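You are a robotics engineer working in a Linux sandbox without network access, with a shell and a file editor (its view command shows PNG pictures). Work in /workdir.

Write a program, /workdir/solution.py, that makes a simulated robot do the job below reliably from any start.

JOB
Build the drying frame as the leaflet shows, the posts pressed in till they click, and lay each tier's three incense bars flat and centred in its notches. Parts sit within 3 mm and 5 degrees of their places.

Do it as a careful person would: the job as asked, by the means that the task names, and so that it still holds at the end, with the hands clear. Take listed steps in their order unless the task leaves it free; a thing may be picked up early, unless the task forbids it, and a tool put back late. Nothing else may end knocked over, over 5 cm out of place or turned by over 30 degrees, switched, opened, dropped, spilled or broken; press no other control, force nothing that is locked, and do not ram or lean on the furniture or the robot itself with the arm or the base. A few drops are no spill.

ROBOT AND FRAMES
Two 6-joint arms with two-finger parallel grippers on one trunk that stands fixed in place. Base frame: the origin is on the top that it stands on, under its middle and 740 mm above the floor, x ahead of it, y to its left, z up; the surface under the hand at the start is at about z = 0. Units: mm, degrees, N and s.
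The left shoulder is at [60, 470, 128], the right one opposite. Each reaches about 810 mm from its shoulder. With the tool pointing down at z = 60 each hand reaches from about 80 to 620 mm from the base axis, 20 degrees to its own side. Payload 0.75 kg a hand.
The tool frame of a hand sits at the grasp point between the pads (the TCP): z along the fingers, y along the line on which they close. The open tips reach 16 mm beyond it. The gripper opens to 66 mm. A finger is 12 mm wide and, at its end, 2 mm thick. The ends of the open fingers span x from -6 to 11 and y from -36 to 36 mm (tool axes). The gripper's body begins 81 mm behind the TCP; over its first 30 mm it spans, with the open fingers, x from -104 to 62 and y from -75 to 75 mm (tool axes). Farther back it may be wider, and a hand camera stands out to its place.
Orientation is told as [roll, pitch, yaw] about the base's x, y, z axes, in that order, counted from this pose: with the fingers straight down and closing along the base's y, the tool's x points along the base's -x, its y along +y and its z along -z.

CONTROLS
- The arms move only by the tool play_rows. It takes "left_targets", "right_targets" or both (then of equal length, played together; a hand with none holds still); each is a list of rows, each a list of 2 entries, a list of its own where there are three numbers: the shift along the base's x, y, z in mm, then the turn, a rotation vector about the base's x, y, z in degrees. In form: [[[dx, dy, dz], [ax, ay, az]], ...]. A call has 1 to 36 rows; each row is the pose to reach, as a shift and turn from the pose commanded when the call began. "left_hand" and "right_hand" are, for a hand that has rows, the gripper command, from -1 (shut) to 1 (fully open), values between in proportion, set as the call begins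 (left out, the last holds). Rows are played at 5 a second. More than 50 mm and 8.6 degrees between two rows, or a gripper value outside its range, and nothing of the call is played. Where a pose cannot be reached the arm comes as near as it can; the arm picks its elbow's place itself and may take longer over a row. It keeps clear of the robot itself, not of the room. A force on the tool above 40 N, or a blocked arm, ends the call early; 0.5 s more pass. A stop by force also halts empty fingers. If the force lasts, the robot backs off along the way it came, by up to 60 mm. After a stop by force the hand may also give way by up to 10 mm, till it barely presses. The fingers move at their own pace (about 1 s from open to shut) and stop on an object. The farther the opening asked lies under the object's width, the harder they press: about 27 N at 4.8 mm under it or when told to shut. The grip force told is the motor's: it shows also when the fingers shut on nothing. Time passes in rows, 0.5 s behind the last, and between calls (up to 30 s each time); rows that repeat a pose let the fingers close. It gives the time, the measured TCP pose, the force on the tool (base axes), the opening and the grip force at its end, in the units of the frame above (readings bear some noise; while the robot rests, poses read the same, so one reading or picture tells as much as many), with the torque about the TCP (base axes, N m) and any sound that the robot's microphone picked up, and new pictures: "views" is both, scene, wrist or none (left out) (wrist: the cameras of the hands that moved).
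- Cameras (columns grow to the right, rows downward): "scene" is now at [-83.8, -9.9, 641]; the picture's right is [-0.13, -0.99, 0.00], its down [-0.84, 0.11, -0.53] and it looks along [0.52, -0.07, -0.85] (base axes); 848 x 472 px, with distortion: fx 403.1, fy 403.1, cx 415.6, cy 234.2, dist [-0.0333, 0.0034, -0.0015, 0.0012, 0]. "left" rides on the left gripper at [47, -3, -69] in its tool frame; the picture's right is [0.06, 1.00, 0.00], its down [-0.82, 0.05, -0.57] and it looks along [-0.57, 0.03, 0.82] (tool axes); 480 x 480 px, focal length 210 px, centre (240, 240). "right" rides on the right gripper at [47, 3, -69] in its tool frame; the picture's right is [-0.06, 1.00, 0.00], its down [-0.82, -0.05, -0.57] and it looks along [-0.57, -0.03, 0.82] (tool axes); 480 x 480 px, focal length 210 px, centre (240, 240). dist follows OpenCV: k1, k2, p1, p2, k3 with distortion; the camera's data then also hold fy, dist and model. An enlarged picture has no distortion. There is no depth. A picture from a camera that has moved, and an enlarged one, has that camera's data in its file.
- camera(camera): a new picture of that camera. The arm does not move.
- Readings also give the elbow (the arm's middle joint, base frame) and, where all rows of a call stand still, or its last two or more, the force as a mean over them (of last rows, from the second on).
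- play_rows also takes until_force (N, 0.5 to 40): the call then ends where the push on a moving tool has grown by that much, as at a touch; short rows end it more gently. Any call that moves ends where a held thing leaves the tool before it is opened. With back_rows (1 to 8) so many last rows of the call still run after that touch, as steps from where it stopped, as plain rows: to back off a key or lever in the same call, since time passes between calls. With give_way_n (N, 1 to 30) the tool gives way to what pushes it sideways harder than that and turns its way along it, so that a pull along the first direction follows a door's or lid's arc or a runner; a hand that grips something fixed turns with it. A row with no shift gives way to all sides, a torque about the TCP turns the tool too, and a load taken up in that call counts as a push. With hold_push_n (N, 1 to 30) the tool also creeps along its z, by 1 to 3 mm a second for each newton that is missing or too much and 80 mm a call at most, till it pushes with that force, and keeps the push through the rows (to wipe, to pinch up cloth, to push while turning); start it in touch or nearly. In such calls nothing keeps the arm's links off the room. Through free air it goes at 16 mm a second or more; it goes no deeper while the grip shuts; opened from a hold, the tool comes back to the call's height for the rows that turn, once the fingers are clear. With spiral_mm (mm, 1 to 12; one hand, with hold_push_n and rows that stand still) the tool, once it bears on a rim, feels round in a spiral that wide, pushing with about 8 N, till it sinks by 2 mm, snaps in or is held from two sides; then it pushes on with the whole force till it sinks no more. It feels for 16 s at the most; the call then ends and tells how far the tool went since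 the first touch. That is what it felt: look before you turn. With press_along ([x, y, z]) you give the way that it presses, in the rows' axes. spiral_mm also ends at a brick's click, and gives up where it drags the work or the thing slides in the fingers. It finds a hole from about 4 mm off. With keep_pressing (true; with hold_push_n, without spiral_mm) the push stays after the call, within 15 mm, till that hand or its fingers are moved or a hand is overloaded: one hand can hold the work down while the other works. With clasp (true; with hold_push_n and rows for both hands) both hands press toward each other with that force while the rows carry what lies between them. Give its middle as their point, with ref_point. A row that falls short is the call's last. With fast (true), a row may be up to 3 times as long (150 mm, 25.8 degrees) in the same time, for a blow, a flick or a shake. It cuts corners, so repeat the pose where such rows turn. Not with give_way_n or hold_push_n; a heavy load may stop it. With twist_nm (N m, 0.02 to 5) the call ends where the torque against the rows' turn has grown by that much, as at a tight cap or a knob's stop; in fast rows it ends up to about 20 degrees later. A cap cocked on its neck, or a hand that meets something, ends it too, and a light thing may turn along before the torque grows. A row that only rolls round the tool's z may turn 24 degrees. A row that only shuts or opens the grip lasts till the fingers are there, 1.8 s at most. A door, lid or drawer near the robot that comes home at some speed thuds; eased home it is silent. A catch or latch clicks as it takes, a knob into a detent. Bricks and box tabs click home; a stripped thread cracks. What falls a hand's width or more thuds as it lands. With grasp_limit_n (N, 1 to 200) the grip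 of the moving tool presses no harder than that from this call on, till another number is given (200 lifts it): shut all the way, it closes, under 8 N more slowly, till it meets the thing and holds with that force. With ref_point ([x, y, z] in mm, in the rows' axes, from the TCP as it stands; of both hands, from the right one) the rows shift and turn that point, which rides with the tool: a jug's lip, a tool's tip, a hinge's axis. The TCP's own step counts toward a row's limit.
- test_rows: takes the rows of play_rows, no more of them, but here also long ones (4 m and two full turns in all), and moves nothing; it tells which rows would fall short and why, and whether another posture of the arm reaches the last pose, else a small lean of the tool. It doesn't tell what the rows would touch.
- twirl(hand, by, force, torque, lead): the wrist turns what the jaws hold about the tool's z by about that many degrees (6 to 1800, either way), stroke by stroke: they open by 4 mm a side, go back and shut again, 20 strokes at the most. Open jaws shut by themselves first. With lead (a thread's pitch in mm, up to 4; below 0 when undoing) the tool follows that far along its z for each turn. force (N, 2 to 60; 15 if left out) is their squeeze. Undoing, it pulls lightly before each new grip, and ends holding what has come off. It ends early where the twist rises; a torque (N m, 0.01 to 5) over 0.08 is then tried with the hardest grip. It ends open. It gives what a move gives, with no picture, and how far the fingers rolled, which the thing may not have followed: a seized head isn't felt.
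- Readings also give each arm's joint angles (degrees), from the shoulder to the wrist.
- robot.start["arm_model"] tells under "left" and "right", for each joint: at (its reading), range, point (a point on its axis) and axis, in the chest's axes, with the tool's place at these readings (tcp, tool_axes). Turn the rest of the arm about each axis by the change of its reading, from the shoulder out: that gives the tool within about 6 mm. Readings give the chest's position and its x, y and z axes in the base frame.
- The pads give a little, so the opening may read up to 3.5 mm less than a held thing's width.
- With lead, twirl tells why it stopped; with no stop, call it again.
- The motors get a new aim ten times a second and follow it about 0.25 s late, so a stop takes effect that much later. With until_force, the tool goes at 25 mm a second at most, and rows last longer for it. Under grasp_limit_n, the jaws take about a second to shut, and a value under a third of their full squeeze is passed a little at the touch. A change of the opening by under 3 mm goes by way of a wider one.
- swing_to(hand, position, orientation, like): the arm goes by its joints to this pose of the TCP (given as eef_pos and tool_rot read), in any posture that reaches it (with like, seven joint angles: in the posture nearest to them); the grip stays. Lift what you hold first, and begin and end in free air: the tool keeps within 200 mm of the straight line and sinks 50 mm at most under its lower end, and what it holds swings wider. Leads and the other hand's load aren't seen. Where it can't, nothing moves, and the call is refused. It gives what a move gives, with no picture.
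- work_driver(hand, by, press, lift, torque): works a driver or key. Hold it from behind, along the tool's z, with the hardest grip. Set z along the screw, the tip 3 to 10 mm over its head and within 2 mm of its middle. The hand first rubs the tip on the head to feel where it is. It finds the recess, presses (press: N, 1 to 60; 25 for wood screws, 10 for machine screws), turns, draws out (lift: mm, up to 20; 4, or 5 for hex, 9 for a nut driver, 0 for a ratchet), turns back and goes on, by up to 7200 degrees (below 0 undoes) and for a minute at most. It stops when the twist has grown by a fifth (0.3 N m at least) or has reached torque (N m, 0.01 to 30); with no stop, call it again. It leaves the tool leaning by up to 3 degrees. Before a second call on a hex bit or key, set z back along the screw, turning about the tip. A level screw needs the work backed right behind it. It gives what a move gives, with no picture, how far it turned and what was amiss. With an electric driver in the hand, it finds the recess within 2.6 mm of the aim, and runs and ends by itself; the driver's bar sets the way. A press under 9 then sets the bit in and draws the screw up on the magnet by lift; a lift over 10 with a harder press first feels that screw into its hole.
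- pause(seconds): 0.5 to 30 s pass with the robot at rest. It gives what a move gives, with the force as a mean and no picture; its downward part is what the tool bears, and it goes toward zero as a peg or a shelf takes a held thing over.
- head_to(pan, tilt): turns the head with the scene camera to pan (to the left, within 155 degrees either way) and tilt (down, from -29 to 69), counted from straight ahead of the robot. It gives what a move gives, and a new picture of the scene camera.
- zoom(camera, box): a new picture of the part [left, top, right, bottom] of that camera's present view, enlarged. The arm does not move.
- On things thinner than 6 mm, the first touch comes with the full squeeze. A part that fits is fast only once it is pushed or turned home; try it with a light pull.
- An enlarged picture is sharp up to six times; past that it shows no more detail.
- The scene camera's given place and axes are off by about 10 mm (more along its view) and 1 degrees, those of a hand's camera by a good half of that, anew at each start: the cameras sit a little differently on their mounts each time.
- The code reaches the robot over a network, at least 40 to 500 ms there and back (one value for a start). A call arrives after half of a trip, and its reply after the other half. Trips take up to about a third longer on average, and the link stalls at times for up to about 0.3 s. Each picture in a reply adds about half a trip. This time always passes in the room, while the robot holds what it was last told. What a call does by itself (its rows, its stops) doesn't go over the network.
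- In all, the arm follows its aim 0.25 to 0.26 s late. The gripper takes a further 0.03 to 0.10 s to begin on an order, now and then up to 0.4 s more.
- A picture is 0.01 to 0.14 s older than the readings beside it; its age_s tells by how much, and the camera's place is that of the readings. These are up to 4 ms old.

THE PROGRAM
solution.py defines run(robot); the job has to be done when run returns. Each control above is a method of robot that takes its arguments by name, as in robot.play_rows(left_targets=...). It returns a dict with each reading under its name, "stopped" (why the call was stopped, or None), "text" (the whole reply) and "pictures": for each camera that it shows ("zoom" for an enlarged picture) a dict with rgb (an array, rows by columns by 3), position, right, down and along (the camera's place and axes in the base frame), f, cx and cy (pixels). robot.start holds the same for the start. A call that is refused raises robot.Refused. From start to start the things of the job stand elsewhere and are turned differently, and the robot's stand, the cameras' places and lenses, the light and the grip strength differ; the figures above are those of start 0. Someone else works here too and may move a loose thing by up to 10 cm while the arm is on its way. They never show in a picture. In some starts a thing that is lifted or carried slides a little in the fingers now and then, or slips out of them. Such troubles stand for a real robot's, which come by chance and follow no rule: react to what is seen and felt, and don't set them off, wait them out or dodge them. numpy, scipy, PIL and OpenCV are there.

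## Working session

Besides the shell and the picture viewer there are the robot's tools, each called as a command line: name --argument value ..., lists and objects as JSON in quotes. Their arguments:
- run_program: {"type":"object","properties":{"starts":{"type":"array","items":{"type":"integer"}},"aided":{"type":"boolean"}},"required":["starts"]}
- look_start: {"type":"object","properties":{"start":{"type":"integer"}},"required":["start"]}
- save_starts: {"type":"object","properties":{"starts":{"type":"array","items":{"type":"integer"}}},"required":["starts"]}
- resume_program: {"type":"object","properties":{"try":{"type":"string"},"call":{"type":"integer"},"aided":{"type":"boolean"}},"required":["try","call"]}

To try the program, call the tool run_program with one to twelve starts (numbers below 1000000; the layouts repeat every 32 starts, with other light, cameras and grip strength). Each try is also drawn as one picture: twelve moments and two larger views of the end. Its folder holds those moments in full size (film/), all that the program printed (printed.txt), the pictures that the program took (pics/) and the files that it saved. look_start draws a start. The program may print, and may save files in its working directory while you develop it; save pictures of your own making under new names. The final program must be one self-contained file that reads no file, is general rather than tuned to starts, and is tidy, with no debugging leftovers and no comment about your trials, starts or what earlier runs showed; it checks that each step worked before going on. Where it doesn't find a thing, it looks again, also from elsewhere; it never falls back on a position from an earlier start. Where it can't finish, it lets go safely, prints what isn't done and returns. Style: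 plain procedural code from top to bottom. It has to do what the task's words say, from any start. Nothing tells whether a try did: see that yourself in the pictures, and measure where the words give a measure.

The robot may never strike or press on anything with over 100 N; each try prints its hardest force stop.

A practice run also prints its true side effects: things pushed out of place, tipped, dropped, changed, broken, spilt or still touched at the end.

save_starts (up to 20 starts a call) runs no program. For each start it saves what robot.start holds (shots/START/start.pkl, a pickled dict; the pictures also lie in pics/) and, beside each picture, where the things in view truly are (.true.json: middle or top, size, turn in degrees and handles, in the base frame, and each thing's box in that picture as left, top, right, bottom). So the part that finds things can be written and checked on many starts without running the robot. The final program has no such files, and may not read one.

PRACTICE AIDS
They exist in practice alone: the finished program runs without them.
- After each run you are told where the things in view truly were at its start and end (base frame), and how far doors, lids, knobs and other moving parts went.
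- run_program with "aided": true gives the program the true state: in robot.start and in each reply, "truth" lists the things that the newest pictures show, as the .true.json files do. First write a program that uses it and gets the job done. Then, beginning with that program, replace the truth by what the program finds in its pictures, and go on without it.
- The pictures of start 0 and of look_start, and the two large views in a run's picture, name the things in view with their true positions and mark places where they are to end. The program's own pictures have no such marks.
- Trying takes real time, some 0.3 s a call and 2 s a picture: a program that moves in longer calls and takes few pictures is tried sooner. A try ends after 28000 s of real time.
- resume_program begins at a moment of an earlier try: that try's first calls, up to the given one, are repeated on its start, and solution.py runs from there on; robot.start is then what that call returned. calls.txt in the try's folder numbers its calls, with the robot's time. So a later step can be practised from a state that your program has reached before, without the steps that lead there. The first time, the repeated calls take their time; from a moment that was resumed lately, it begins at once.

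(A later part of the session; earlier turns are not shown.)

View /workdir/tmp/a.png

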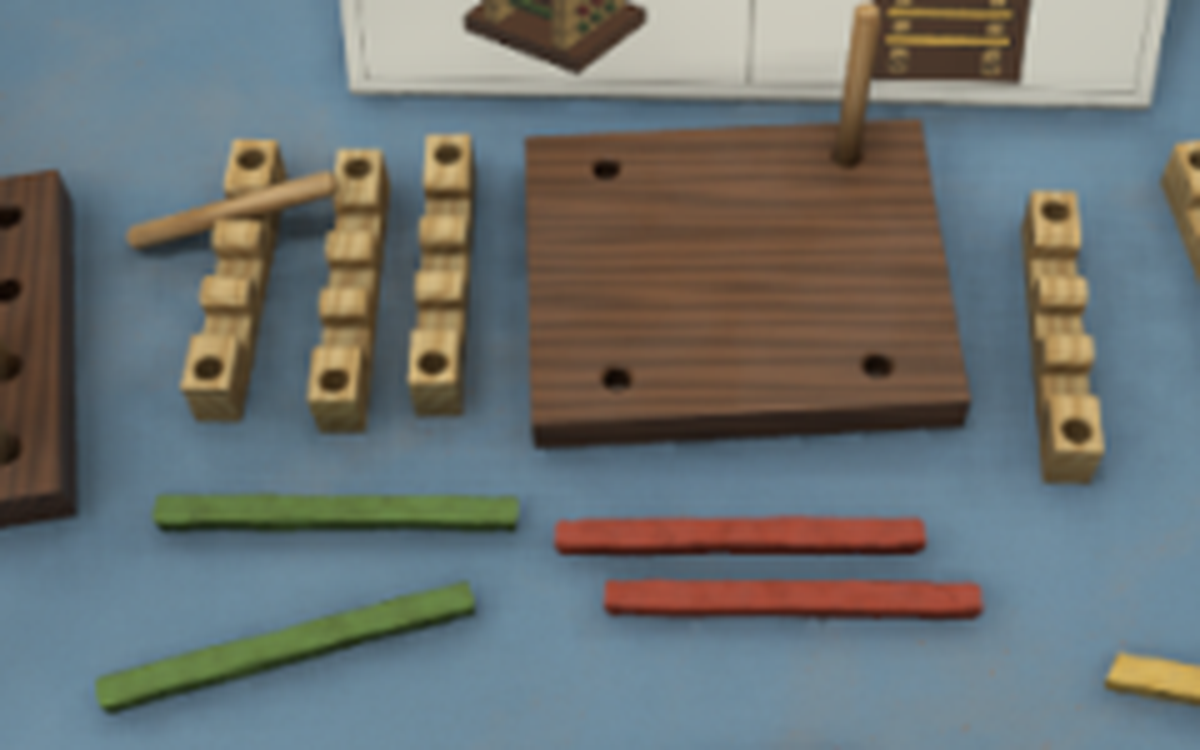

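```bash
cd /workdir; ls; wc -l src/*.py; cat src/a_geo.py src/b_kin.py src/c_move.py
```

```text
body.py
build.py
cmp.py
dev.py
dev_head.py
e1.py
e2.py
ed.py
explib.py
geo0.py
kin0.py
lint.py
mk.sh
mock.py
old
pics
rp.py
runs
sheet.py
shots
solution.py
src
start0
t1.py
t10.py
t11.py
t12.py
t13.py
t14.py
t15.py
t16.py
t17.py
t18.py
t19.py
t2.py
t20.py
t21.py
t22.py
t23.py
t24.py
t25.py
t26.py
t27.py
t28.py
t29.py
t3.py
t30.py
t31.py
t32.py
t33.py
t34.py
t35.py
t36.py
t4.py
t5.py
t6.py
t7.py
t8.py
t9.py
tmp
v.py
vis0.py
   81 src/a_geo.py
   79 src/b_kin.py
  127 src/c_move.py
  104 src/d_shapes.py
  231 src/e_see.py
  246 src/f_find.py
  192 src/g_plan.py
  115 src/h_cal.py
  148 src/i_grip.py
  244 src/j_hands.py
  168 src/z_run.py
 1735 total
"""Builds the drying frame: four posts, then three tiers of two rails and three incense bars.

Lengths are in mm and angles in degrees. Poses are 4x4 matrices in the robot's base frame. A part's own
frame sits in its middle, with x along its length.
"""
from types import SimpleNamespace as Record

import cv2
import numpy as np
from numpy.linalg import inv, norm
from scipy.optimize import least_squares
from scipy.spatial.transform import Rotation

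world = Record()


class Trouble(Exception):
    """A step did not work out."""


# ---------------------------------------------------------------- geometry

def unit(v):
    v = np.asarray(v, float)
    return v / np.maximum(norm(v, axis=-1, keepdims=True), 1e-9)


def shift(x=0.0, y=0.0, z=0.0):
    pose = np.eye(4)
    pose[:3, 3] = x, y, z
    return pose


def turn(axis, angle):
    """Rotation about "x", "y" or "z"; an array of angles gives an array of poses."""
    i, j = {"x": (1, 2), "y": (2, 0), "z": (0, 1)}[axis]
    angle = np.radians(angle)
    pose = np.tile(np.eye(4), np.shape(angle) + (1, 1))
    pose[..., i, i] = pose[..., j, j] = np.cos(angle)
    pose[..., j, i] = np.sin(angle)
    pose[..., i, j] = -np.sin(angle)
    return pose


def pose_of(six):
    """The pose of a shift and a rotation vector."""
    pose = shift(*six[:3])
    pose[:3, :3] = cv2.Rodrigues(np.radians(six[3:]))[0]
    return pose


def six_of(pose):
    return np.r_[pose[:3, 3], Rotation.from_matrix(pose[:3, :3]).as_rotvec(degrees=True)]


def nudged(pose, six):
    """The pose shifted along, and turned in place about, the base frame's axes."""
    moved = pose_of(six)
    moved[:3, :3] = moved[:3, :3] @ pose[:3, :3]
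    moved[:3, 3] += pose[:3, 3]
    return moved


def gap(start, end):
    """The nudge that leads from one pose to another."""
    spin = Rotation.from_matrix(end[:3, :3] @ start[:3, :3].T).as_rotvec(degrees=True)
    return np.r_[end[:3, 3] - start[:3, 3], spin]


def carry(pose, points):
    return np.asarray(points) @ np.swapaxes(pose[..., :3, :3], -1, -2) + pose[..., None, :3, 3]


def heading(pose):
    return np.degrees(np.arctan2(pose[1, 0], pose[0, 0]))


def wrapped(angle):
    return (angle + 180) % 360 - 180


# ---------------------------------------------------------------- kinematics

SIDES = {"left": 1, "right": -1}
UPPER_ARM, FOREARM, HAND = np.array([59.55, 0.0, 300.0]), 300.0, 199.75
JOINT_AXES = "zyyzyz"
JOINT_LOW = np.array([-165, -95, 25, -165, -98, -168])
JOINT_HIGH = np.array([165, 66, 168, 165, 120, 168])
DOWN = turn("y", 180)


def links(arm, q):
    """The frames after each of the six joints, and the tool's."""
    q = np.asarray(q, float)
    offsets = [shift(*arm.shoulder), shift(), shift(*UPPER_ARM), shift(z=FOREARM), shift(), shift()]
    frames, frame = [], np.eye(4)
    for joint, (axis, offset) in enumerate(zip(JOINT_AXES, offsets)):
        frame = frame @ offset @ turn(axis, q[..., joint])
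        frames.append(frame)
    return frames + [frame @ shift(z=HAND)]


def tool_at(arm, q):
    return links(arm, q)[-1]


def joints_for(arm, pose):
    """Joint angles for a tool pose or an array of them, elbow up; NaN where it is out of reach."""
    wrist = pose[..., :3, 3] - HAND * pose[..., :3, 2] - arm.shoulder
    out, up = np.hypot(wrist[..., 0], wrist[..., 1]), wrist[..., 2]
    upper, kink = norm(UPPER_ARM), np.arctan2(UPPER_ARM[0], UPPER_ARM[2])
    cosine = (out ** 2 + up ** 2 - upper ** 2 - FOREARM ** 2) / (2 * upper * FOREARM)
    bend = np.arccos(np.where(np.abs(cosine) <= 1, cosine, np.nan))
    lean = np.arctan2(out, up) - np.arctan2(FOREARM * np.sin(bend), upper + FOREARM * np.cos(bend))
    q1, q2, q3 = np.degrees([np.arctan2(wrist[..., 1], wrist[..., 0]), lean - kink, bend + kink])
    rest = turn("y", -q2 - q3) @ turn("z", -q1) @ pose
    q4, q5, q6 = np.degrees([np.arctan2(rest[..., 1, 2], rest[..., 0, 2]),
                             np.arccos(np.clip(rest[..., 2, 2], -1, 1)),
                             np.arctan2(rest[..., 2, 1], -rest[..., 2, 0])])
    return np.stack([q1, q2, q3, q4, q5, q6], -1)


def jacobian(arm, q):
    """The tool's nudge for one degree of each joint."""
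    frames = links(arm, q)
    axes = np.array([frame[:3, "xyz".index(axis)] for frame, axis in zip(frames, JOINT_AXES)])
    levers = frames[-1][:3, 3] - np.array([frame[:3, 3] for frame in frames[:6]])
    return np.vstack([np.radians(np.cross(axes, levers)).T, axes.T])


def weight_torques(arm, q):
    """Roughly what the arm's own weight puts on each joint, in N m."""
    frames = links(arm, q)
    origins = [frame[:3, 3] for frame in frames]
    masses = [(1, 0.8, (origins[1] + origins[2]) / 2), (3, 0.9, (origins[2] + origins[3]) / 2),
              (5, 0.75, carry(frames[6], [[-15, 0, -100]])[0])]
    torques = np.zeros(6)
    for joint, axis in enumerate(JOINT_AXES):
        moment = sum(mass * (centre - origins[joint]) for last, mass, centre in masses if joint <= last)
        axle = frames[joint][:3, "xyz".index(axis)]
        torques[joint] = 9.81e-3 * (moment[0] * axle[1] - moment[1] * axle[0])
    return torques


def read_pose(arm):
    pose = shift(*world.reading[arm.name + "_eef_pos"])
    pose[:3, :3] = Rotation.from_euler("xyz", world.reading[arm.name + "_tool_rot"], degrees=True).as_matrix()
    return pose @ DOWN


def read_joints(arm):
    """The motors' angles, made finer by the tool pose that is read with them."""
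    q = np.array(world.reading[arm.name + "_joint angles"])[[0, 1, 3, 4, 5, 6]]
    q = q * ([-1, 1, 1, -1, 1, -1] if arm.name == "left" else 1)
    weights = np.array([0.5, 0.5, 0.5, 1, 1, 1])
    slope = jacobian(arm, q) * weights[:, None]
    miss = gap(tool_at(arm, q), read_pose(arm)) * weights
    return q + np.linalg.solve(slope.T @ slope + np.eye(6), slope.T @ miss)


# ---------------------------------------------------------------- moving soft arms

# A joint rests at its command + bias + sag * torque - (friction + drag * |torque|) * way of its last move.
LAG = np.array([[0, 0.2, 0, 0, 0, 0], [0, 0.14, 0.15, 0.3, 0.3, 0], [0.3, 0.18, 0.1, 0.2, 0.08, 0.35],
                [0, 0.07, 0.08, 0, 0, 0]]).T
LAG_DOUBT = np.array([[0.2, 0.4, 0.5, 0.25, 0.25, 0.3], [0.01, 0.05, 0.05, 0.3, 0.3, 0.01],
                      [0.08, 0.2, 0.15, 0.1, 0.08, 0.15], [0, 0.03, 0.03, 0, 0, 0]]).T
STIFFNESS = np.radians([260, 260, 260, 60, 80, 40])
EMPTY = 5.0


def new_arm(name):
    arm = Record(name=name, shoulder=np.array([60.0, 470.0 * SIDES[name], 128.0]), offsets=np.zeros(6),
                 lag=LAG.copy(), lag_doubt=np.array([np.diag(row ** 2) for row in LAG_DOUBT]), load=None)
    arm.command = tool_at(arm, read_joints(arm) - LAG[:, 1] * weight_torques(arm, read_joints(arm)))
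    return arm


def joints(arm):
    """The true joint angles."""
    return read_joints(arm) + arm.offsets


def tool(arm):
    return tool_at(arm, joints(arm))


def opening(arm):
    return world.reading[arm.name + "_width"]


def play(arm, poses, **options):
    """Sends commanded poses as rows. Returns why they were stopped, or None."""
    steps = []
    for before, pose in zip([arm.command, *poses], poses):
        way = gap(before, pose)
        count = int(max(norm(way[:3]) / 45, norm(way[3:]) / 8)) + 1
        steps += [nudged(before, way * part / count) for part in range(1, count + 1)]
    for first in range(0, len(steps), 36):
        batch = steps[first:first + 36]
        rows = [gap(arm.command, pose).reshape(2, 3).tolist() for pose in batch]
        world.reading = world.robot.play_rows(**{arm.name + "_targets": rows}, **options)
        world.snapped |= "snap" in str(world.reading.get("heard"))
        arm.command = read_pose(arm) if world.reading["stopped"] else batch[-1]
        if arm.load and opening(arm) < EMPTY:
            raise Trouble(f"the {arm.load.kind} has slipped out")
        if world.reading["stopped"]:
            return world.reading["stopped"]
    return None


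def set_grip(arm, width, **options):
    play(arm, [arm.command], **{arm.name + "_hand": float(np.clip(width / 33 - 1, -1, 1))}, **options)


def lag_terms(arm, q, way):
    torques = weight_torques(arm, q)
    return np.c_[np.ones(6), torques, -way, -way * np.abs(torques)]


def command_for(arm, q, way):
    """The joint command that brings the joints to q against their weight and friction."""
    return q - arm.offsets - (arm.lag * lag_terms(arm, q, way)).sum(1)


def learn_lag(arm, q, way, travel):
    """Updates the lag model with how far the joints have come to rest from q."""
    miss, terms = np.clip(joints(arm) - q, -1, 1), lag_terms(arm, q, way)
    for joint in np.flatnonzero(way):
        doubt, row = arm.lag_doubt[joint], terms[joint]
        doubt += np.diag([0.02, 0, 0.008, 0]) ** 2 * (1 + travel / 40)
        gain = doubt @ row / (row @ doubt @ row + 0.18 ** 2)
        arm.lag[joint] += gain * miss[joint]
        arm.lag[joint, 2:] = arm.lag[joint, 2:].clip(0, 1)
        doubt -= np.outer(gain, row @ doubt)


def row_lengths(poses, step):
    """How many rows each step between poses needs."""
    cosine = (np.einsum("nij,nij->n", poses[1:, :3, :3], poses[:-1, :3, :3]) - 1) / 2
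    return np.maximum(norm(np.diff(poses[:, :3, 3], axis=0), axis=1) / step,
                      np.degrees(np.arccos(np.clip(cosine, -1, 1))) / 6)


def follow(arm, path, step=30.0, free=True):
    """Runs along a path of joint angles, eases in to its end and lets the joints rest there."""
    path = np.vstack([joints(arm), path])
    poses = tool_at(arm, path)
    done = np.r_[0, np.cumsum(row_lengths(poses, step) + 1e-6)]
    left = np.r_[0, np.cumsum(np.minimum(0.08 * 2.0 ** np.arange(int(done[-1]) + 6).clip(0, 5), 1))]
    marks = done[-1] - left[left < done[-1]][::-1]
    commands, anchor, way = [], path[0], np.zeros(6)
    for q in np.array([np.interp(marks, done, column) for column in path.T]).T:
        moved = np.abs(q - anchor) > 0.015
        way, anchor = np.where(moved, np.sign(q - anchor), way), np.where(moved, q, anchor)
        commands.append(command_for(arm, q, way))
    commands += [commands[-1], commands[-1], command_for(arm, path[-1], np.zeros(6))]
    stopped = play(arm, tool_at(arm, commands))
    if free and not stopped:
        learn_lag(arm, path[-1], way, norm(poses[-1, :3, 3] - poses[0, :3, 3]))
    return stopped


def push_down(arm, pose, force, sway=0.0):
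    """Bears down at a tool pose with about that force; with sway, it also rubs round in a circle."""
    q = joints_for(arm, pose)
    if np.isnan(q).any():
        raise Trouble("the place is out of reach")
    bend = -force * np.degrees(jacobian(arm, q)[2]) / 1000 / STIFFNESS
    command = tool_at(arm, command_for(arm, q, np.clip(bend / 0.2, -1, 1)) + bend)
    poses = [nudged(arm.command, gap(arm.command, command) * part / 3) for part in (1, 2, 3)]
    poses += [nudged(command, sway * np.array([np.cos(angle), np.sin(angle), 0, 0, 0, 0.25 * np.sin(2 * angle)]))
              for angle in np.radians(np.arange(0, 450, 30)) if sway]
    return play(arm, poses + [command] * 3)


def joint_line(start, end):
    return np.linspace(start, end, int(np.abs(end - start).max() / 2) + 2)


def tool_line(arm, start, end):
    """Joint angles along the straight line between two tool poses."""
    way = gap(start, end)
    count = int(max(norm(way[:3]) / 8, norm(way[3:]) / 2)) + 2
    return joints_for(arm, np.array([nudged(start, way * part) for part in np.linspace(0, 1, count)]))
```

```bash
cd /workdir; cat src/d_shapes.py src/e_see.py
```

```text
# ---------------------------------------------------------------- the things and their edges

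# Hue range and least strength, in a plane of log colour ratios that is set by the blue of the table.
HUES = {"table": (110, 180, 0.06), "green": (-145, -97, 0.17), "pale": (-97, -52, 0.2), "brown": (-52, -29, 0.17),
        "red": (-29, 5, 0.2)}
COLOURS = [*HUES, "grey", "robot"]
CORNERS = np.array([[x, y, z] for x in (-1, 1) for y in (-1, 1) for z in (-1, 1)], float)


def edge(start, end, face1, face2, crease=1.0, step=3.0):
    """Points along an edge. A row holds the point, its direction, the normals of the two faces that
    meet there, and how well the edge shows when it is not on the outline."""
    start, end = np.array(start, float), np.array(end, float)
    count = max(1, round(norm(end - start) / step))
    points = start + np.outer((np.arange(count) + 0.5) / count, end - start)
    return np.c_[points, np.tile(np.r_[unit(end - start), unit(face1), unit(face2), crease], (count, 1))]


def ring(x, y, z, radius, face1, face2, count=20):
    """A level circular edge; its faces' normals are given as (outward, upward)."""
    angle = (np.arange(count) + 0.5) * 2 * np.pi / count
    out, up = np.c_[np.cos(angle), np.sin(angle), 0 * angle], np.array([0, 0, 1.0])
    return np.c_[[x, y, z] + radius * out, np.cross(up, out), face1[0] * out + face1[1] * up,
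                 face2[0] * out + face2[1] * up, np.ones(count)]


def prism(profile, width, step=3.0):
    """The edges of a counter-clockwise (x, z) profile that is drawn out along y."""
    points = np.insert(np.array(profile, float), 1, 0, axis=1)
    ways = np.roll(points, -1, 0) - points
    faces, half, edges = np.cross([0, 1, 0], ways), np.array([0, width / 2, 0]), []
    for i, point in enumerate(points):
        edges += [edge(point + side, point + ways[i] + side, faces[i], side, step=step) for side in (half, -half)]
        if faces[i - 1] @ ways[i] < 0:
            edges.append(edge(point - half, point + half, faces[i - 1], faces[i], step=step))
    return np.vstack(edges)


def placed_edges(pose, edges):
    directions = edges[:, 3:12].reshape(-1, 3, 3) @ pose[:3, :3].T
    return np.c_[carry(pose, edges[:, :3]), directions.reshape(-1, 9), edges[:, 12:]]


def shape(colour, size, edges, blocks=None):
    """Blocks are the (middle, size) of the boxes that hide what lies behind the thing."""
    blocks = np.array(blocks or [((0, 0, 0), size)], float)
    return Record(colour=colour, size=np.array(size, float), blocks=blocks,
                  edges=np.c_[edges, np.full(len(edges), COLOURS.index(colour))])


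def slab_shape(colour, length, width, height, holes=(), foot=0.0, step=3.0):
    x, z = length / 2, height / 2
    edges = [prism([(-x, foot - z), (x, foot - z), (x, z), (-x, z)], width, step)]
    edges += [ring(hx, hy, z - 1.7, 6.17, (-0.7, 0.7), (-0.7, 0.7)) for hx, hy in holes]
    blocks = [((0, 0, foot / 2 - bool(holes)), (length, width, height - foot - 2 * bool(holes)))]
    return shape(colour, (length, width, height), np.vstack(edges), blocks)


def rail_shape():
    profile = [(-74.3, -14), (74.3, -14), (74.3, 14)]
    for x in NOTCHES[::-1]:
        profile += [(x + 11.8, 14), (x + 9, 10.9), (x + 9, 1), (x - 9, 1), (x - 9, 10.9), (x - 11.8, 14)]
    edges = [prism(profile + [(-74.3, 14)], 22)]
    edges += [ring(x, 0, 12.7, 6.5, (-0.7, 0.7), (-0.7, 0.7)) for x in (-HOLE_X, HOLE_X)]
    teeth = [((x, 0, -1), (length, 22, 26)) for x, length in ((-59, 30), (-17, 14), (17, 14), (59, 30))]
    return shape("pale", (148, 22, 28), np.vstack(edges), teeth + [((0, 0, -6.5), (148, 22, 15))])


def bar_shape(colour):
    """A bar's edges are rounded, so that it looks a little smaller than it is."""
    edges = prism([(-82, -4.5), (82, -4.5), (82, 4.5), (-82, 4.5)], 14)
    return shape(colour if colour in HUES else "pale", (165, 15, 11), edges, [((0, 0, 0), (164, 14, 9))])


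def post_shape():
    end, edges = POST_LENGTH / 2, []
    for angle in range(0, 360, 15):
        before, middle, after = turn("z", angle + np.array([-7.5, 0, 7.5]))[:, :3, 0]
        edges.append(edge(6 * middle - [0, 0, end - 2], 6 * middle + [0, 0, end - 2], before, after, crease=0))
    for up in (-1, 1):
        edges += [ring(0, 0, up * (end - 2), 6, (1, 0), (0.7, 0.7 * up), 28),
                  ring(0, 0, up * end, 4, (0, up), (0.7, 0.7 * up), 28)]
    edges = placed_edges(turn("y", 90), np.vstack(edges))
    edges[:, 12] *= 0.5
    return shape("pale", (POST_LENGTH, 12, 12), edges, [((0, 0, 0), (POST_LENGTH - 1, 8.6, 8.6))])


HOLE_X, HOLE_Y, NOTCHES, POST_LENGTH = 63.0, 60.0, (-34.0, 0.0, 34.0), 108.0
HOLES = [(x, y) for y in (-HOLE_Y, HOLE_Y) for x in (HOLE_X, -HOLE_X)]
TIERS = ("green", "red", "yellow")
SHAPES = {"base": slab_shape("brown", 172, 200, 24, HOLES, foot=3, step=4), "rail": rail_shape(),
          "holder": slab_shape("brown", 190, 50, 24), "post": post_shape(),
          **{colour: bar_shape(colour) for colour in TIERS}}


def finger_shape(width):
    """The edges of the finger ends that a hand's camera sees, in the tool frame."""
    points = np.array([[12.96, 13.13, -10], [7.84, 1.54, 15.87], [7.84, 0, 15.87], [-0.85, 0, 15.87]])
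    faces = [[1, 0.5, 0.5], [1, 0, 0.5], [0, -1, 0]]
    edges = [edge((start + [0, width / 2, 0]) * side, (end + [0, width / 2, 0]) * side, face * side, [0, 0, 0], step=1.2)
             for side in np.array([[1, 1, 1], [1, -1, 1]]) for start, end, face in zip(points, points[1:], faces)]
    return shape("grey", (0, 0, 0), np.vstack(edges))


# ---------------------------------------------------------------- fitting models to pictures

def guess(pose, doubt, parts=()):
    """A pose to be refined by pictures. Doubt is the spread of a shift and turn in its own frame, as six
    numbers or a matrix; parts are the (shape, pose in that frame) that move with it."""
    doubt = np.diag(doubt) if np.ndim(doubt) == 1 else doubt
    edges = np.vstack([placed_edges(at, part.edges) for part, at in parts] or [np.zeros((0, 14))])
    return Record(first=pose, pose=pose, doubt=np.array(doubt, float), steps=np.zeros(6), parts=parts, edges=edges)


def set_steps(body, steps):
    body.steps, body.pose = steps, body.first @ pose_of(body.doubt @ steps)


def told_pose(picture):
    pose = shift(*picture["position"])
    pose[:3, :3] = Rotation.from_matrix(np.c_[picture["right"], picture["down"], picture["along"]]).as_matrix()
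    return pose


def make_view(camera, picture, pose, doubt):
    """Sorts a picture's pixels by colour and readies it for edge finding. The table in a camera's first
    picture sets its colour balance and brightness."""
    rgb = picture["rgb"].astype(np.float32)
    soft = cv2.GaussianBlur(rgb, (0, 0), 0.8) + 4
    warm, cold, light = np.log(soft[..., 0] / soft[..., 1]), np.log(soft[..., 2] / soft[..., 1]), soft.mean(-1)
    if camera not in world.balance:
        lit = light > 0.55 * np.percentile(light, 80)
        blue = lit & (cold - warm > np.percentile((cold - warm)[lit], 92) - 0.15)
        world.balance[camera] = np.median(warm[blue]) + 0.2, np.median(cold[blue]) - 0.12, np.median(light[blue])
    warm_cast, cold_cast, table_light = world.balance[camera]
    warm, cold = warm - warm_cast, cold - cold_cast
    hue, strength = np.degrees(np.arctan2(cold, warm)), np.hypot(warm, cold) - 3 / light
    masks = {name: (low <= hue) & (hue < high) & (strength > least) for name, (low, high, least) in HUES.items()}
    masks["grey"] = (light < 0.75 * table_light) & ~np.any(list(masks.values()), 0)
    masks["robot"] = cv2.morphologyEx(masks["grey"].astype(np.uint8), cv2.MORPH_OPEN, np.ones((7, 7))) > 0
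    layers = cv2.GaussianBlur(np.vstack([masks[name] for name in COLOURS]).astype(np.float32), (0, 0), 0.8)
    smooth = cv2.GaussianBlur(rgb, (0, 0), 0.6) * np.float32(120 / table_light)
    contrast = np.dstack([0.6 * smooth.mean(-1), 1.5 * (smooth[..., [0, 2]] - smooth[..., [1]])])
    return Record(masks=masks, layers=layers, blurred={}, contrast=contrast, eye=guess(pose, doubt),
                  rgb=picture["rgb"],  #D
                  f=picture["f"], centre=np.array([picture["cx"], picture["cy"]]) - 0.5, size=np.array(rgb.shape[1::-1]))


def project(view, points):
    local = carry(inv(view.eye.pose), points)
    return local[..., :2] / np.maximum(local[..., 2:], 1) * view.f + view.centre


def sample(image, pixels):
    return cv2.remap(image, pixels.astype(np.float32), None, cv2.INTER_LINEAR, borderMode=cv2.BORDER_REPLICATE)


def colour_at(view, layers, colours, pixels):
    """How much each row of pixels has of its colour."""
    pixels = pixels.astype(np.float32)
    pixels[..., 1] = pixels[..., 1].clip(0, view.size[1] - 1)
    pixels[..., 1] += view.size[1] * np.reshape(colours, (-1, 1))
    return sample(layers, pixels)


def blocks_of(parts):
    """The hiding boxes of (shape, pose) pairs, a little shrunk so that they spare their own edges."""
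    return [(pose @ shift(*middle), size / 2 - 0.3) for part, pose in parts for middle, size in part.blocks]


def hidden(eye, points, blocks):
    result = np.zeros(len(points), bool)
    for pose, half in blocks:
        start = (points - pose[:3, 3]) @ pose[:3, :3]
        ray = (eye - points) @ pose[:3, :3] + 1e-9
        one, other = (-half - start) / ray, (half - start) / ray
        near, far = np.minimum(one, other).max(1), np.maximum(one, other).min(1)
        result |= (half > 0).all() & (near < far) & (far > 0) & (near < 1)
    return result


def edges_in_view(view, body, blocks):
    """The body's edge points that the view shows, and how they move in it with the body and the camera."""
    eye = view.eye.pose[:3, 3]
    edges = placed_edges(body.pose, body.edges)
    sight = unit(eye - edges[:, :3])
    facing = np.c_[(sight * edges[:, 6:9]).sum(1), (sight * edges[:, 9:12]).sum(1)]
    two_faced = edges[:, 9:12].any(1)
    rim = facing.min(1) < 0.03
    pixels = project(view, edges[:, :3])
    keep = ((facing.max(1) > 0.03) | ~two_faced) & (rim | (edges[:, 12] > 0))
    keep &= ((pixels > 3) & (pixels < view.size - 4)).all(1) & ((edges[:, :3] - eye) @ view.eye.pose[:3, 2] > 15)
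    keep[keep] = ~hidden(eye, edges[keep, :3], blocks)
    edges, pixels, rim, own = edges[keep], pixels[keep], rim[keep], body.edges[keep, :3]
    along = unit(project(view, edges[:, :3] + 0.2 * edges[:, 3:6]) - pixels)
    across = along[:, ::-1] * [1, -1]
    outward = project(view, edges[:, :3] + 0.2 * (edges[:, 6:9] + edges[:, 9:12])) - pixels
    across *= np.where((outward * across).sum(1) < 0, -1, 1)[:, None]
    local = carry(inv(view.eye.pose), edges[:, :3])
    pull = np.c_[across, -(across * local[:, :2]).sum(1) / local[:, 2]] * view.f / local[:, 2:]
    own_pull = pull @ (inv(view.eye.pose) @ body.pose)[:3, :3]
    return Record(pixels=pixels, along=along, across=across, rim=rim, colours=edges[:, 13],
                  by_body=np.c_[own_pull, np.radians(np.cross(own, own_pull))] @ body.doubt,
                  by_eye=-np.c_[pull, np.radians(np.cross(local, pull))] @ view.eye.doubt)


def match_edges(view, seen, reach):
    """For each model point: how far across its edge the best real edge lies, and how much to trust it."""
    offsets = np.arange(-reach - 1.5, reach + 1.51, 0.5)
    across = seen.across[:, None]
    lines = seen.pixels[:, None] + across * offsets[:, None]
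    profile = sum(sample(view.contrast, lines + seen.along[:, None] * side) for side in (-1.2, 0, 1.2)) / 3
    slope = norm(profile[:, 4:] - profile[:, :-4], axis=2)
    before, here, after, offsets, lines = slope[:, :-2], slope[:, 1:-1], slope[:, 2:], offsets[3:-3], lines[:, 3:-3]
    inside, outside = (colour_at(view, view.layers, seen.colours, lines + side * across) for side in (-3, 3))
    likely = np.where(seen.rim[:, None], (0.05 + 0.95 * inside) * (1 - 0.6 * outside), 0.03 + 0.47 * inside * outside)
    robot = colour_at(view, view.layers, np.full(len(lines), COLOURS.index("robot")), lines + 3 * across)
    likely *= (1 - 0.8 * robot * seen.rim[:, None]) * (here >= before) * (here > after)
    best = np.arange(len(lines)), np.argmax(likely * np.sqrt(here) * np.exp(-0.5 * (offsets / reach) ** 2), 1)
    bend = np.minimum(before[best] - 2 * here[best] + after[best], -1e-6)
    miss = offsets[best[1]] + 0.25 * np.clip((before[best] - after[best]) / bend, -1, 1)
    return miss, likely[best] * np.clip((here[best] - 3) / 12, 0, 1)


def take_best(view, body, seen, trials, margin):
    """Makes that step of the body and the camera after which the outline best hugs the body's colour."""
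    if margin not in view.blurred:
        view.blurred[margin] = cv2.blur(cv2.blur(view.layers, (margin + 1,) * 2), (margin + 1,) * 2)
    rim = np.flatnonzero(seen.rim)[::seen.rim.sum() // 160 + 1]
    across = seen.across[rim, None]
    moved = seen.pixels[rim, None] + (np.c_[seen.by_body, seen.by_eye][rim] @ trials.T)[..., None] * across
    inside, outside = (colour_at(view, view.blurred[margin], seen.colours[rim], moved + side * across)
                       for side in (-margin, margin))
    robot = colour_at(view, view.blurred[margin], np.full(len(rim), COLOURS.index("robot")), moved + margin * across)
    trials = trials + np.r_[body.steps, view.eye.steps]
    best = trials[np.argmax(((inside - outside) * (1 - 0.7 * robot)).sum(0) - 0.3 * (trials ** 2).sum(1))]
    set_steps(body, best[:6])
    set_steps(view.eye, best[6:])


def search(view, body, blocks):
    """Tries many poses within the doubt, ever more finely, and then slides the body along its length."""
    random = np.random.default_rng(0)
    for spread in 1.2 / 2 ** np.arange(7):
        seen = edges_in_view(view, body, blocks)
        if seen.rim.sum() < 8:
            return
        slopes = np.c_[seen.by_body, seen.by_eye][seen.rim]
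        scatter = spread * np.sqrt((slopes ** 2).sum(1).mean())
        if scatter < 1.5:
            break
        _, gains, ways = np.linalg.svd(slopes, full_matrices=False)
        ways = ways[gains > 0.08 * gains[0]]
        sizes = spread * np.linspace(0, 1, min(500 * len(ways), 2000)) ** 0.3
        trials = random.normal(size=(len(sizes), len(ways))) @ ways * sizes[:, None]
        take_best(view, body, seen, trials, 2 if scatter < 12 else 4 if scatter < 24 else 8)
    lengthwise = np.r_[unit(np.linalg.pinv(body.doubt)[:, 0]), np.zeros(6)]
    take_best(view, body, seen, np.outer(np.linspace(-3, 3, 121), lengthwise), 2)


def fit(views, bodies, others=(), sought=None, reaches=(6, 4, 3, 2)):
    """Moves bodies and cameras within their doubts till the models' edges lie on the pictures' edges.
    Each body gets its match (0 to 1) and the share of its outline that was in sight, both per view.
    Returns the certainty (inverse covariance) of all the steps."""
    def blocks():
        return blocks_of([(part, body.pose @ at) for body in bodies for part, at in body.parts] + list(others))

    for body in bodies if sought is None else sought:
        search(views[0], body, blocks())
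    moving = list(bodies) + [view.eye for view in views]
    for reach in reaches:
        slopes, misses, trusts, boxes = [], [], [], blocks()
        for b, body in enumerate(bodies):
            body.match, body.shown = np.zeros((2, len(views)))
            for v, view in enumerate(views):
                seen = edges_in_view(view, body, boxes)
                if not len(seen.pixels):
                    continue
                miss, trust = match_edges(view, seen, reach)
                slope = np.zeros((len(miss), len(moving), 6))
                slope[:, b], slope[:, len(bodies) + v] = seen.by_body, seen.by_eye
                slopes.append(slope.reshape(len(miss), -1))
                misses.append(miss)
                trusts.append(trust)
                body.match[v], body.shown[v] = judge(view, seen, miss, trust)
                body.__dict__.setdefault("dots", {})[v] = seen.pixels, (np.abs(miss) < 1.5) & (trust > 0.1)  #D
        steps = np.concatenate([each.steps for each in moving])
        certainty, change = np.eye(len(steps)), np.zeros(len(steps))
        if not slopes:
            break
        slope, miss, trust = np.vstack(slopes), np.concatenate(misses), np.concatenate(trusts)
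        for scale in reach * np.array([1, 0.6, 0.4, 0.3, 0.25, 0.25]):
            weight = trust / (1 + ((slope @ change - miss) / scale) ** 2) ** 2 / (reach / 2) ** 2
            certainty = slope.T @ (slope * weight[:, None]) + np.eye(len(steps))
            change = np.linalg.solve(certainty, slope.T @ (weight * miss) - steps)
        for each, new in zip(moving, (steps + change).reshape(-1, 6)):
            set_steps(each, new)
    return certainty


def judge(view, seen, miss, trust):
    """The share of the outline that lies on real edges, and how many of its points the robot leaves free."""
    dark = np.full(len(miss), COLOURS.index("robot"))
    behind_robot = colour_at(view, view.layers, dark, seen.pixels[:, None] + 3 * seen.across[:, None])[:, 0] > 0.5
    free = seen.rim & ~behind_robot
    return ((np.abs(miss) < 1.5) & (trust > 0.15))[free].sum() / max(free.sum(), 8), free.sum()


def zoom_view(box, doubt=(0, 0, 0, 0, 0, 0)):
    picture = world.robot.zoom(camera="scene", box=[int(side) for side in box])["pictures"]["zoom"]
    return make_view("scene", picture, told_pose(picture) @ world.scene_error, doubt)


def scene_view(around=None, doubt=(0, 0, 0, 0, 0, 0)):
    """A new picture of the scene camera: all of it, or enlarged around some points."""
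    if around is None:
        return zoom_view([0, 0, *world.scene.size], doubt)
    pixels = project(world.scene, around)
    half = np.max((np.ptp(pixels, axis=0) / 2 + 12) / world.scene.size).clip(0.09, 0.5) * world.scene.size
    middle = np.clip((pixels.min(0) + pixels.max(0)) / 2, half, world.scene.size - half)
    return zoom_view(np.r_[middle - half, middle + half], doubt)


def aim_head(pan, tilt):
    world.reading, world.pan = world.robot.head_to(pan=pan, tilt=tilt), pan
    picture = world.reading["pictures"]["scene"]
    world.scene = make_view("scene", picture, told_pose(picture) @ world.scene_error, np.zeros(6))


def hand_view(arm):
    """A new picture of the hand's camera, with the arm's readings at that time."""
    play(arm, [arm.command], views="wrist")
    return make_view(arm.name, world.reading["pictures"][arm.name], tool(arm) @ arm.mount, np.zeros(6))
```

```bash
cd /workdir; cat src/f_find.py
```

```text
# ---------------------------------------------------------------- finding the things

NEEDED = {"base": 1, "holder": 1, "post": 4, "rail": 6, "green": 3, "red": 3, "yellow": 3}
HOLDER_SEATS = [shift(x, 0, 51) @ turn("y", -90) for x in (-69.75, -23.25, 23.25, 69.75)]
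CELL = 3.5
PLAN = np.stack(np.meshgrid(np.arange(-190, 820, CELL), np.arange(-680, 680, CELL), indexing="ij"), -1)


def things_of(kind):
    return [thing for thing in world.things if thing.kind == kind]


def parts_of(things):
    return [(SHAPES[thing.kind], thing.pose) for thing in things]


def without(things, *left_out):
    return [thing for thing in things if not any(thing is other for other in left_out)]


def corners_of(part, pose):
    return carry(pose, CORNERS * part.size / 2)


def level_doubt(pose, slide, spin, rise=0.0, tilt=0.0):
    """A doubt given along the table's axes, turned into the frame of the pose."""
    return np.kron(np.eye(2), pose[:3, :3].T) * [slide, slide, rise, tilt, tilt, spin]


def levelled(view, found, model):
    """The pose found, slid along the line of sight to the height of the model pose and given its tilt."""
    eye = view.eye.pose[:3, 3]
    ray = found[:3, 3] - eye
    pose = turn("z", gap(model, found)[5]) @ model
    pose[:3, 3] = eye + ray * (model[2, 3] - eye[2]) / ray[2]
    return pose


def from_above(view, mask, height, outside=0.0):
    """A mask of the picture as it lies on the plan of the table, at that height."""
    pixels = project(view, np.dstack([PLAN, np.full(PLAN.shape[:2], height)])).astype(np.float32)
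    return cv2.remap(mask.astype(np.float32), pixels, None, cv2.INTER_LINEAR, borderValue=outside)


def covered_by(view, parts):
    mask = np.zeros(view.size[::-1], np.uint8)
    for part, pose in parts:
        corners = corners_of(part, pose)
        if ((corners - view.eye.pose[:3, 3]) @ view.eye.pose[:3, 2]).min() > 5:
            cv2.fillConvexPoly(mask, cv2.convexHull(project(view, corners).round().astype(np.int32)), 1)
    return cv2.dilate(mask, np.ones((3, 3))) > 0


def filled(view, part, pose, others):
    """How much of the part's length has its colour in the picture, and how much of that length is in sight."""
    spine = carry(pose, np.outer(np.linspace(-0.46, 0.46, 24), [part.size[0], 0, 0]))
    pixels = project(view, spine)[None]
    free = ((pixels[0] > 0) & (pixels[0] < view.size - 1)).all(1)
    free &= ~hidden(view.eye.pose[:3, 3], spine, blocks_of(parts_of(others)))
    free &= colour_at(view, view.layers, COLOURS.index("robot"), pixels)[0] < 0.5
    own = colour_at(view, view.layers, COLOURS.index(part.colour), pixels)[0] > 0.4
    return own[free].sum() / max(free.sum(), 1), free.mean()


def likely_places(view, part, roll, count):
    """The poses on the table where the most unexplained colour lies in the shape of the part."""
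    length, width, height = np.abs(turn("x", roll)[:3, :3] @ part.size)
    known = covered_by(view, parts_of(world.things))
    own = from_above(view, view.masks[part.colour] & ~known, height / 2) * world.table
    unseen = from_above(view, view.masks["robot"] | known, height / 2, outside=1) * world.table
    near = cv2.dilate(own, np.ones((15, 15))) > 0.5
    cells = np.argwhere(near & (own + unseen > 0.5))
    cells = cells[::len(cells) // 5000 + 1]
    if not len(cells):
        return []
    along, across = (np.linspace(-1, 1, int(side / 14) + 2) for side in (length, width))
    inside = np.array([(u * (length / 2 - 4), v * (width / 2 - 4)) for u in along for v in across])
    around = np.array([(u, v) for u in along for v in (-1, 1)] + [(u, v * 0.5) for u in (-1, 1) for v in across])
    around = around * (np.array([length, width]) / 2 + height / 2 + 5)

    def mean_over(image, points, angle):
        return sample(image, (cells[:, None] + points @ turn("z", angle)[:2, :2].T / CELL)[..., ::-1]).mean(1)

    angles, evidence = np.arange(0, 180, 4), own + 0.3 * unseen
    scores = np.array([mean_over(evidence, inside, angle) - mean_over(own, around, angle) for angle in angles])
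    best, angles, points, places = scores.max(0), angles[scores.argmax(0)], PLAN[tuple(cells.T)], []
    while len(places) < count and best.max() > 0.42:
        top = np.argmax(best)
        level = turn("z", angles[top])
        places.append(shift(*points[top], height / 2) @ level @ turn("x", roll))
        best[(np.abs((points - points[top]) @ level[:2, :2]) < [0.8 * length, width]).all(1)] = 0
    return places


def test_place(view, kind, pose, doubt, others):
    """Fits a thing near a pose. Its score is high only if both its edges and its colour are there."""
    if kind == "holder":
        return test_holder(view, pose, doubt, others)
    body = guess(pose, doubt, [(SHAPES[kind], np.eye(4))])
    fit([view], [body], parts_of(others))
    colour, body.in_sight = filled(view, SHAPES[kind], body.pose, others)
    body.score = body.match[0] * colour ** 2
    return body


def test_holder(view, pose, doubt, others):
    """The holder is dark and partly hidden by its posts, so these are fitted with it and its colour decides."""
    parts = [(SHAPES["holder"], np.eye(4))] + [(SHAPES["post"], seat) for seat in HOLDER_SEATS]
    others = [thing for thing in others if thing.kind != "post"]
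    bodies = [guess(pose @ shift(slide * norm(doubt[0])), doubt, parts) for slide in (0, -2, 2, -4, 4)]
    for body in bodies:
        fit([view], [body], parts_of(others))
    body = max(bodies, key=lambda each: each.match[0])
    top = [filled(view, SHAPES["holder"], body.pose @ shift(0, side, 12), others) for side in (-15, 15)]
    body.score, body.in_sight = max(top)
    return body


def overlaps(kind, pose):
    """Whether a thing in this pose would lie within a known one."""
    spine = carry(pose, np.outer(np.linspace(-0.45, 0.45, 25), [SHAPES[kind].size[0], 0, 0]))
    return any((np.abs(carry(inv(thing.pose), spine)) < SHAPES[thing.kind].size / 2).all(1).mean() > 0.25
               for thing in world.things)


def add_thing(kind, pose, slot=None):
    world.things.append(Record(kind=kind, pose=pose, slot=slot))


def forget(thing):
    world.things = without(world.things, thing)


def lacking(kind):
    return NEEDED[kind] - len(things_of(kind))


def find_seated_posts(view):
    for pose in [holder.pose @ seat for holder in things_of("holder") for seat in HOLDER_SEATS]:
        if lacking("post") and not overlaps("post", pose):
            body = test_place(view, "post", pose, level_doubt(pose, 2, 0, 0.5, 1), world.things)
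            dbg("seat", body.pose[:3, 3], body.match, body.score, body.in_sight)  #D
            if body.score > 0.3:
                add_thing("post", body.pose)


def find_lying(view, kind):
    for pose in likely_places(view, SHAPES[kind], 0, lacking(kind) + 3) if lacking(kind) else []:
        if lacking(kind) and not overlaps(kind, pose):
            body = test_place(view, kind, pose, level_doubt(pose, 5, 3, 8, 0.5), world.things)
            dbg("place", kind, body.pose[:3, 3], heading(body.pose), body.match, body.score, body.in_sight)  #D
            if body.score > 0.5:
                add_thing(kind, levelled(view, body.pose, pose))


def find_missing(view):
    """Adds the things that the view shows and that are not known yet."""
    find_lying(view, "base")
    find_lying(view, "holder")
    find_seated_posts(view)
    for kind in ("rail", *TIERS, "post"):
        find_lying(view, kind)


def frame_things():
    return [world.base] + [thing for thing in world.things if thing.slot is not None]


def loose_things():
    return without(world.things, *frame_things(), *[arm.load for arm in world.arms])


def frame_parts():
    """The frame as far as it is built, in the frame of its base. The bars are too lumpy to go by."""
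    return [(SHAPES[thing.kind], inv(world.base.pose) @ thing.pose) for thing in frame_things() if thing.kind not in TIERS]


def laid_bars():
    return [thing for thing in frame_things() if thing.kind in TIERS]


def move_frame(pose):
    world.base.pose = pose
    for thing in frame_things()[1:]:
        thing.pose = pose @ thing.slot


def locate_frame(view, others):
    """Follows the frame if it has slid a little on the table."""
    frame = guess(world.base.pose, [3, 3, 0, 0, 0, 1], frame_parts())
    fit([view], [frame], others)
    dbg("frame", frame.doubt @ frame.steps, frame.match)  #D
    if frame.match[0] < 0.5:
        raise Trouble("the frame is not where it was")
    move_frame(frame.pose)


def find_frame(view):
    """Looks for the frame where it was and all around."""
    frames = [guess(world.base.pose, [3, 3, 0, 0, 0, 1], frame_parts())]
    frames += [guess(world.base.pose @ shift(x, y), [22, 22, 0, 0, 0, 10], frame_parts())
               for x in (0, -35, 35, -70, 70, -105, 105) for y in (0, -50, 50, -100, 100)]
    for tried, frame in enumerate(frames, 1):
        fit([view], [frame], parts_of(laid_bars()))
        if frame.match[0] > 0.75:
            break
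    frame = max(frames[:tried], key=lambda frame: frame.match[0])
    dbg("find frame", tried, gap(world.base.pose, frame.pose), frame.match)  #D
    if frame.match[0] < 0.5:
        raise Trouble("the frame is not in sight")
    move_frame(frame.pose)


def forget_moved(view):
    """Drops from memory the loose things that the view no longer shows in their places."""
    for thing in loose_things():
        doubt = level_doubt(thing.pose, 2, 1, 3, 0.5)
        body = test_place(view, thing.kind, thing.pose, doubt, without(world.things, thing))
        if body.in_sight > 0.3 and body.score < (0.3 if thing.kind == "post" else 0.45):
            dbg("gone", thing.kind, thing.pose[:3, 3], body.score, body.in_sight)  #D
            forget(thing)


def find_table(view):
    """Measures the blue table top; the walls stand at its far and right edges."""
    blue = PLAN[cv2.morphologyEx(from_above(view, view.masks["table"], 0), cv2.MORPH_OPEN, np.ones((9, 9))) > 0.5]
    if len(blue) < 5000:
        raise Trouble("the table is not in sight")
    low, high = np.percentile(blue, [0.1, 99.9], axis=0)
    world.far, world.right = high[0], min(low[1], -585)
    world.table = ((PLAN > low) & (PLAN < high)).all(-1).astype(np.float32)


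def find_leaflet(view):
    """The foot of the leaflet, which leans against the far wall behind the base: x and both ends in y."""
    x, y = world.base.pose[:2, 3]
    paper = from_above(view, ~np.any(list(view.masks.values()), 0), 0)
    paper = cv2.morphologyEx(paper, cv2.MORPH_OPEN, np.ones((3, 3))) > 0.5
    cells = PLAN[paper & (PLAN[..., 0] > x + 95) & (PLAN[..., 0] < world.far - 100) & (np.abs(PLAN[..., 1] - y) < 330)]
    if len(cells) < 300:
        return world.far - 205, y - 270, y + 270
    foot = np.percentile(cells[:, 0], 1)
    low, high = np.percentile(cells[cells[:, 0] < foot + 45, 1], [1, 99])
    return foot - 3, min(low - 8, high - 420), max(high + 8, low + 420)
```

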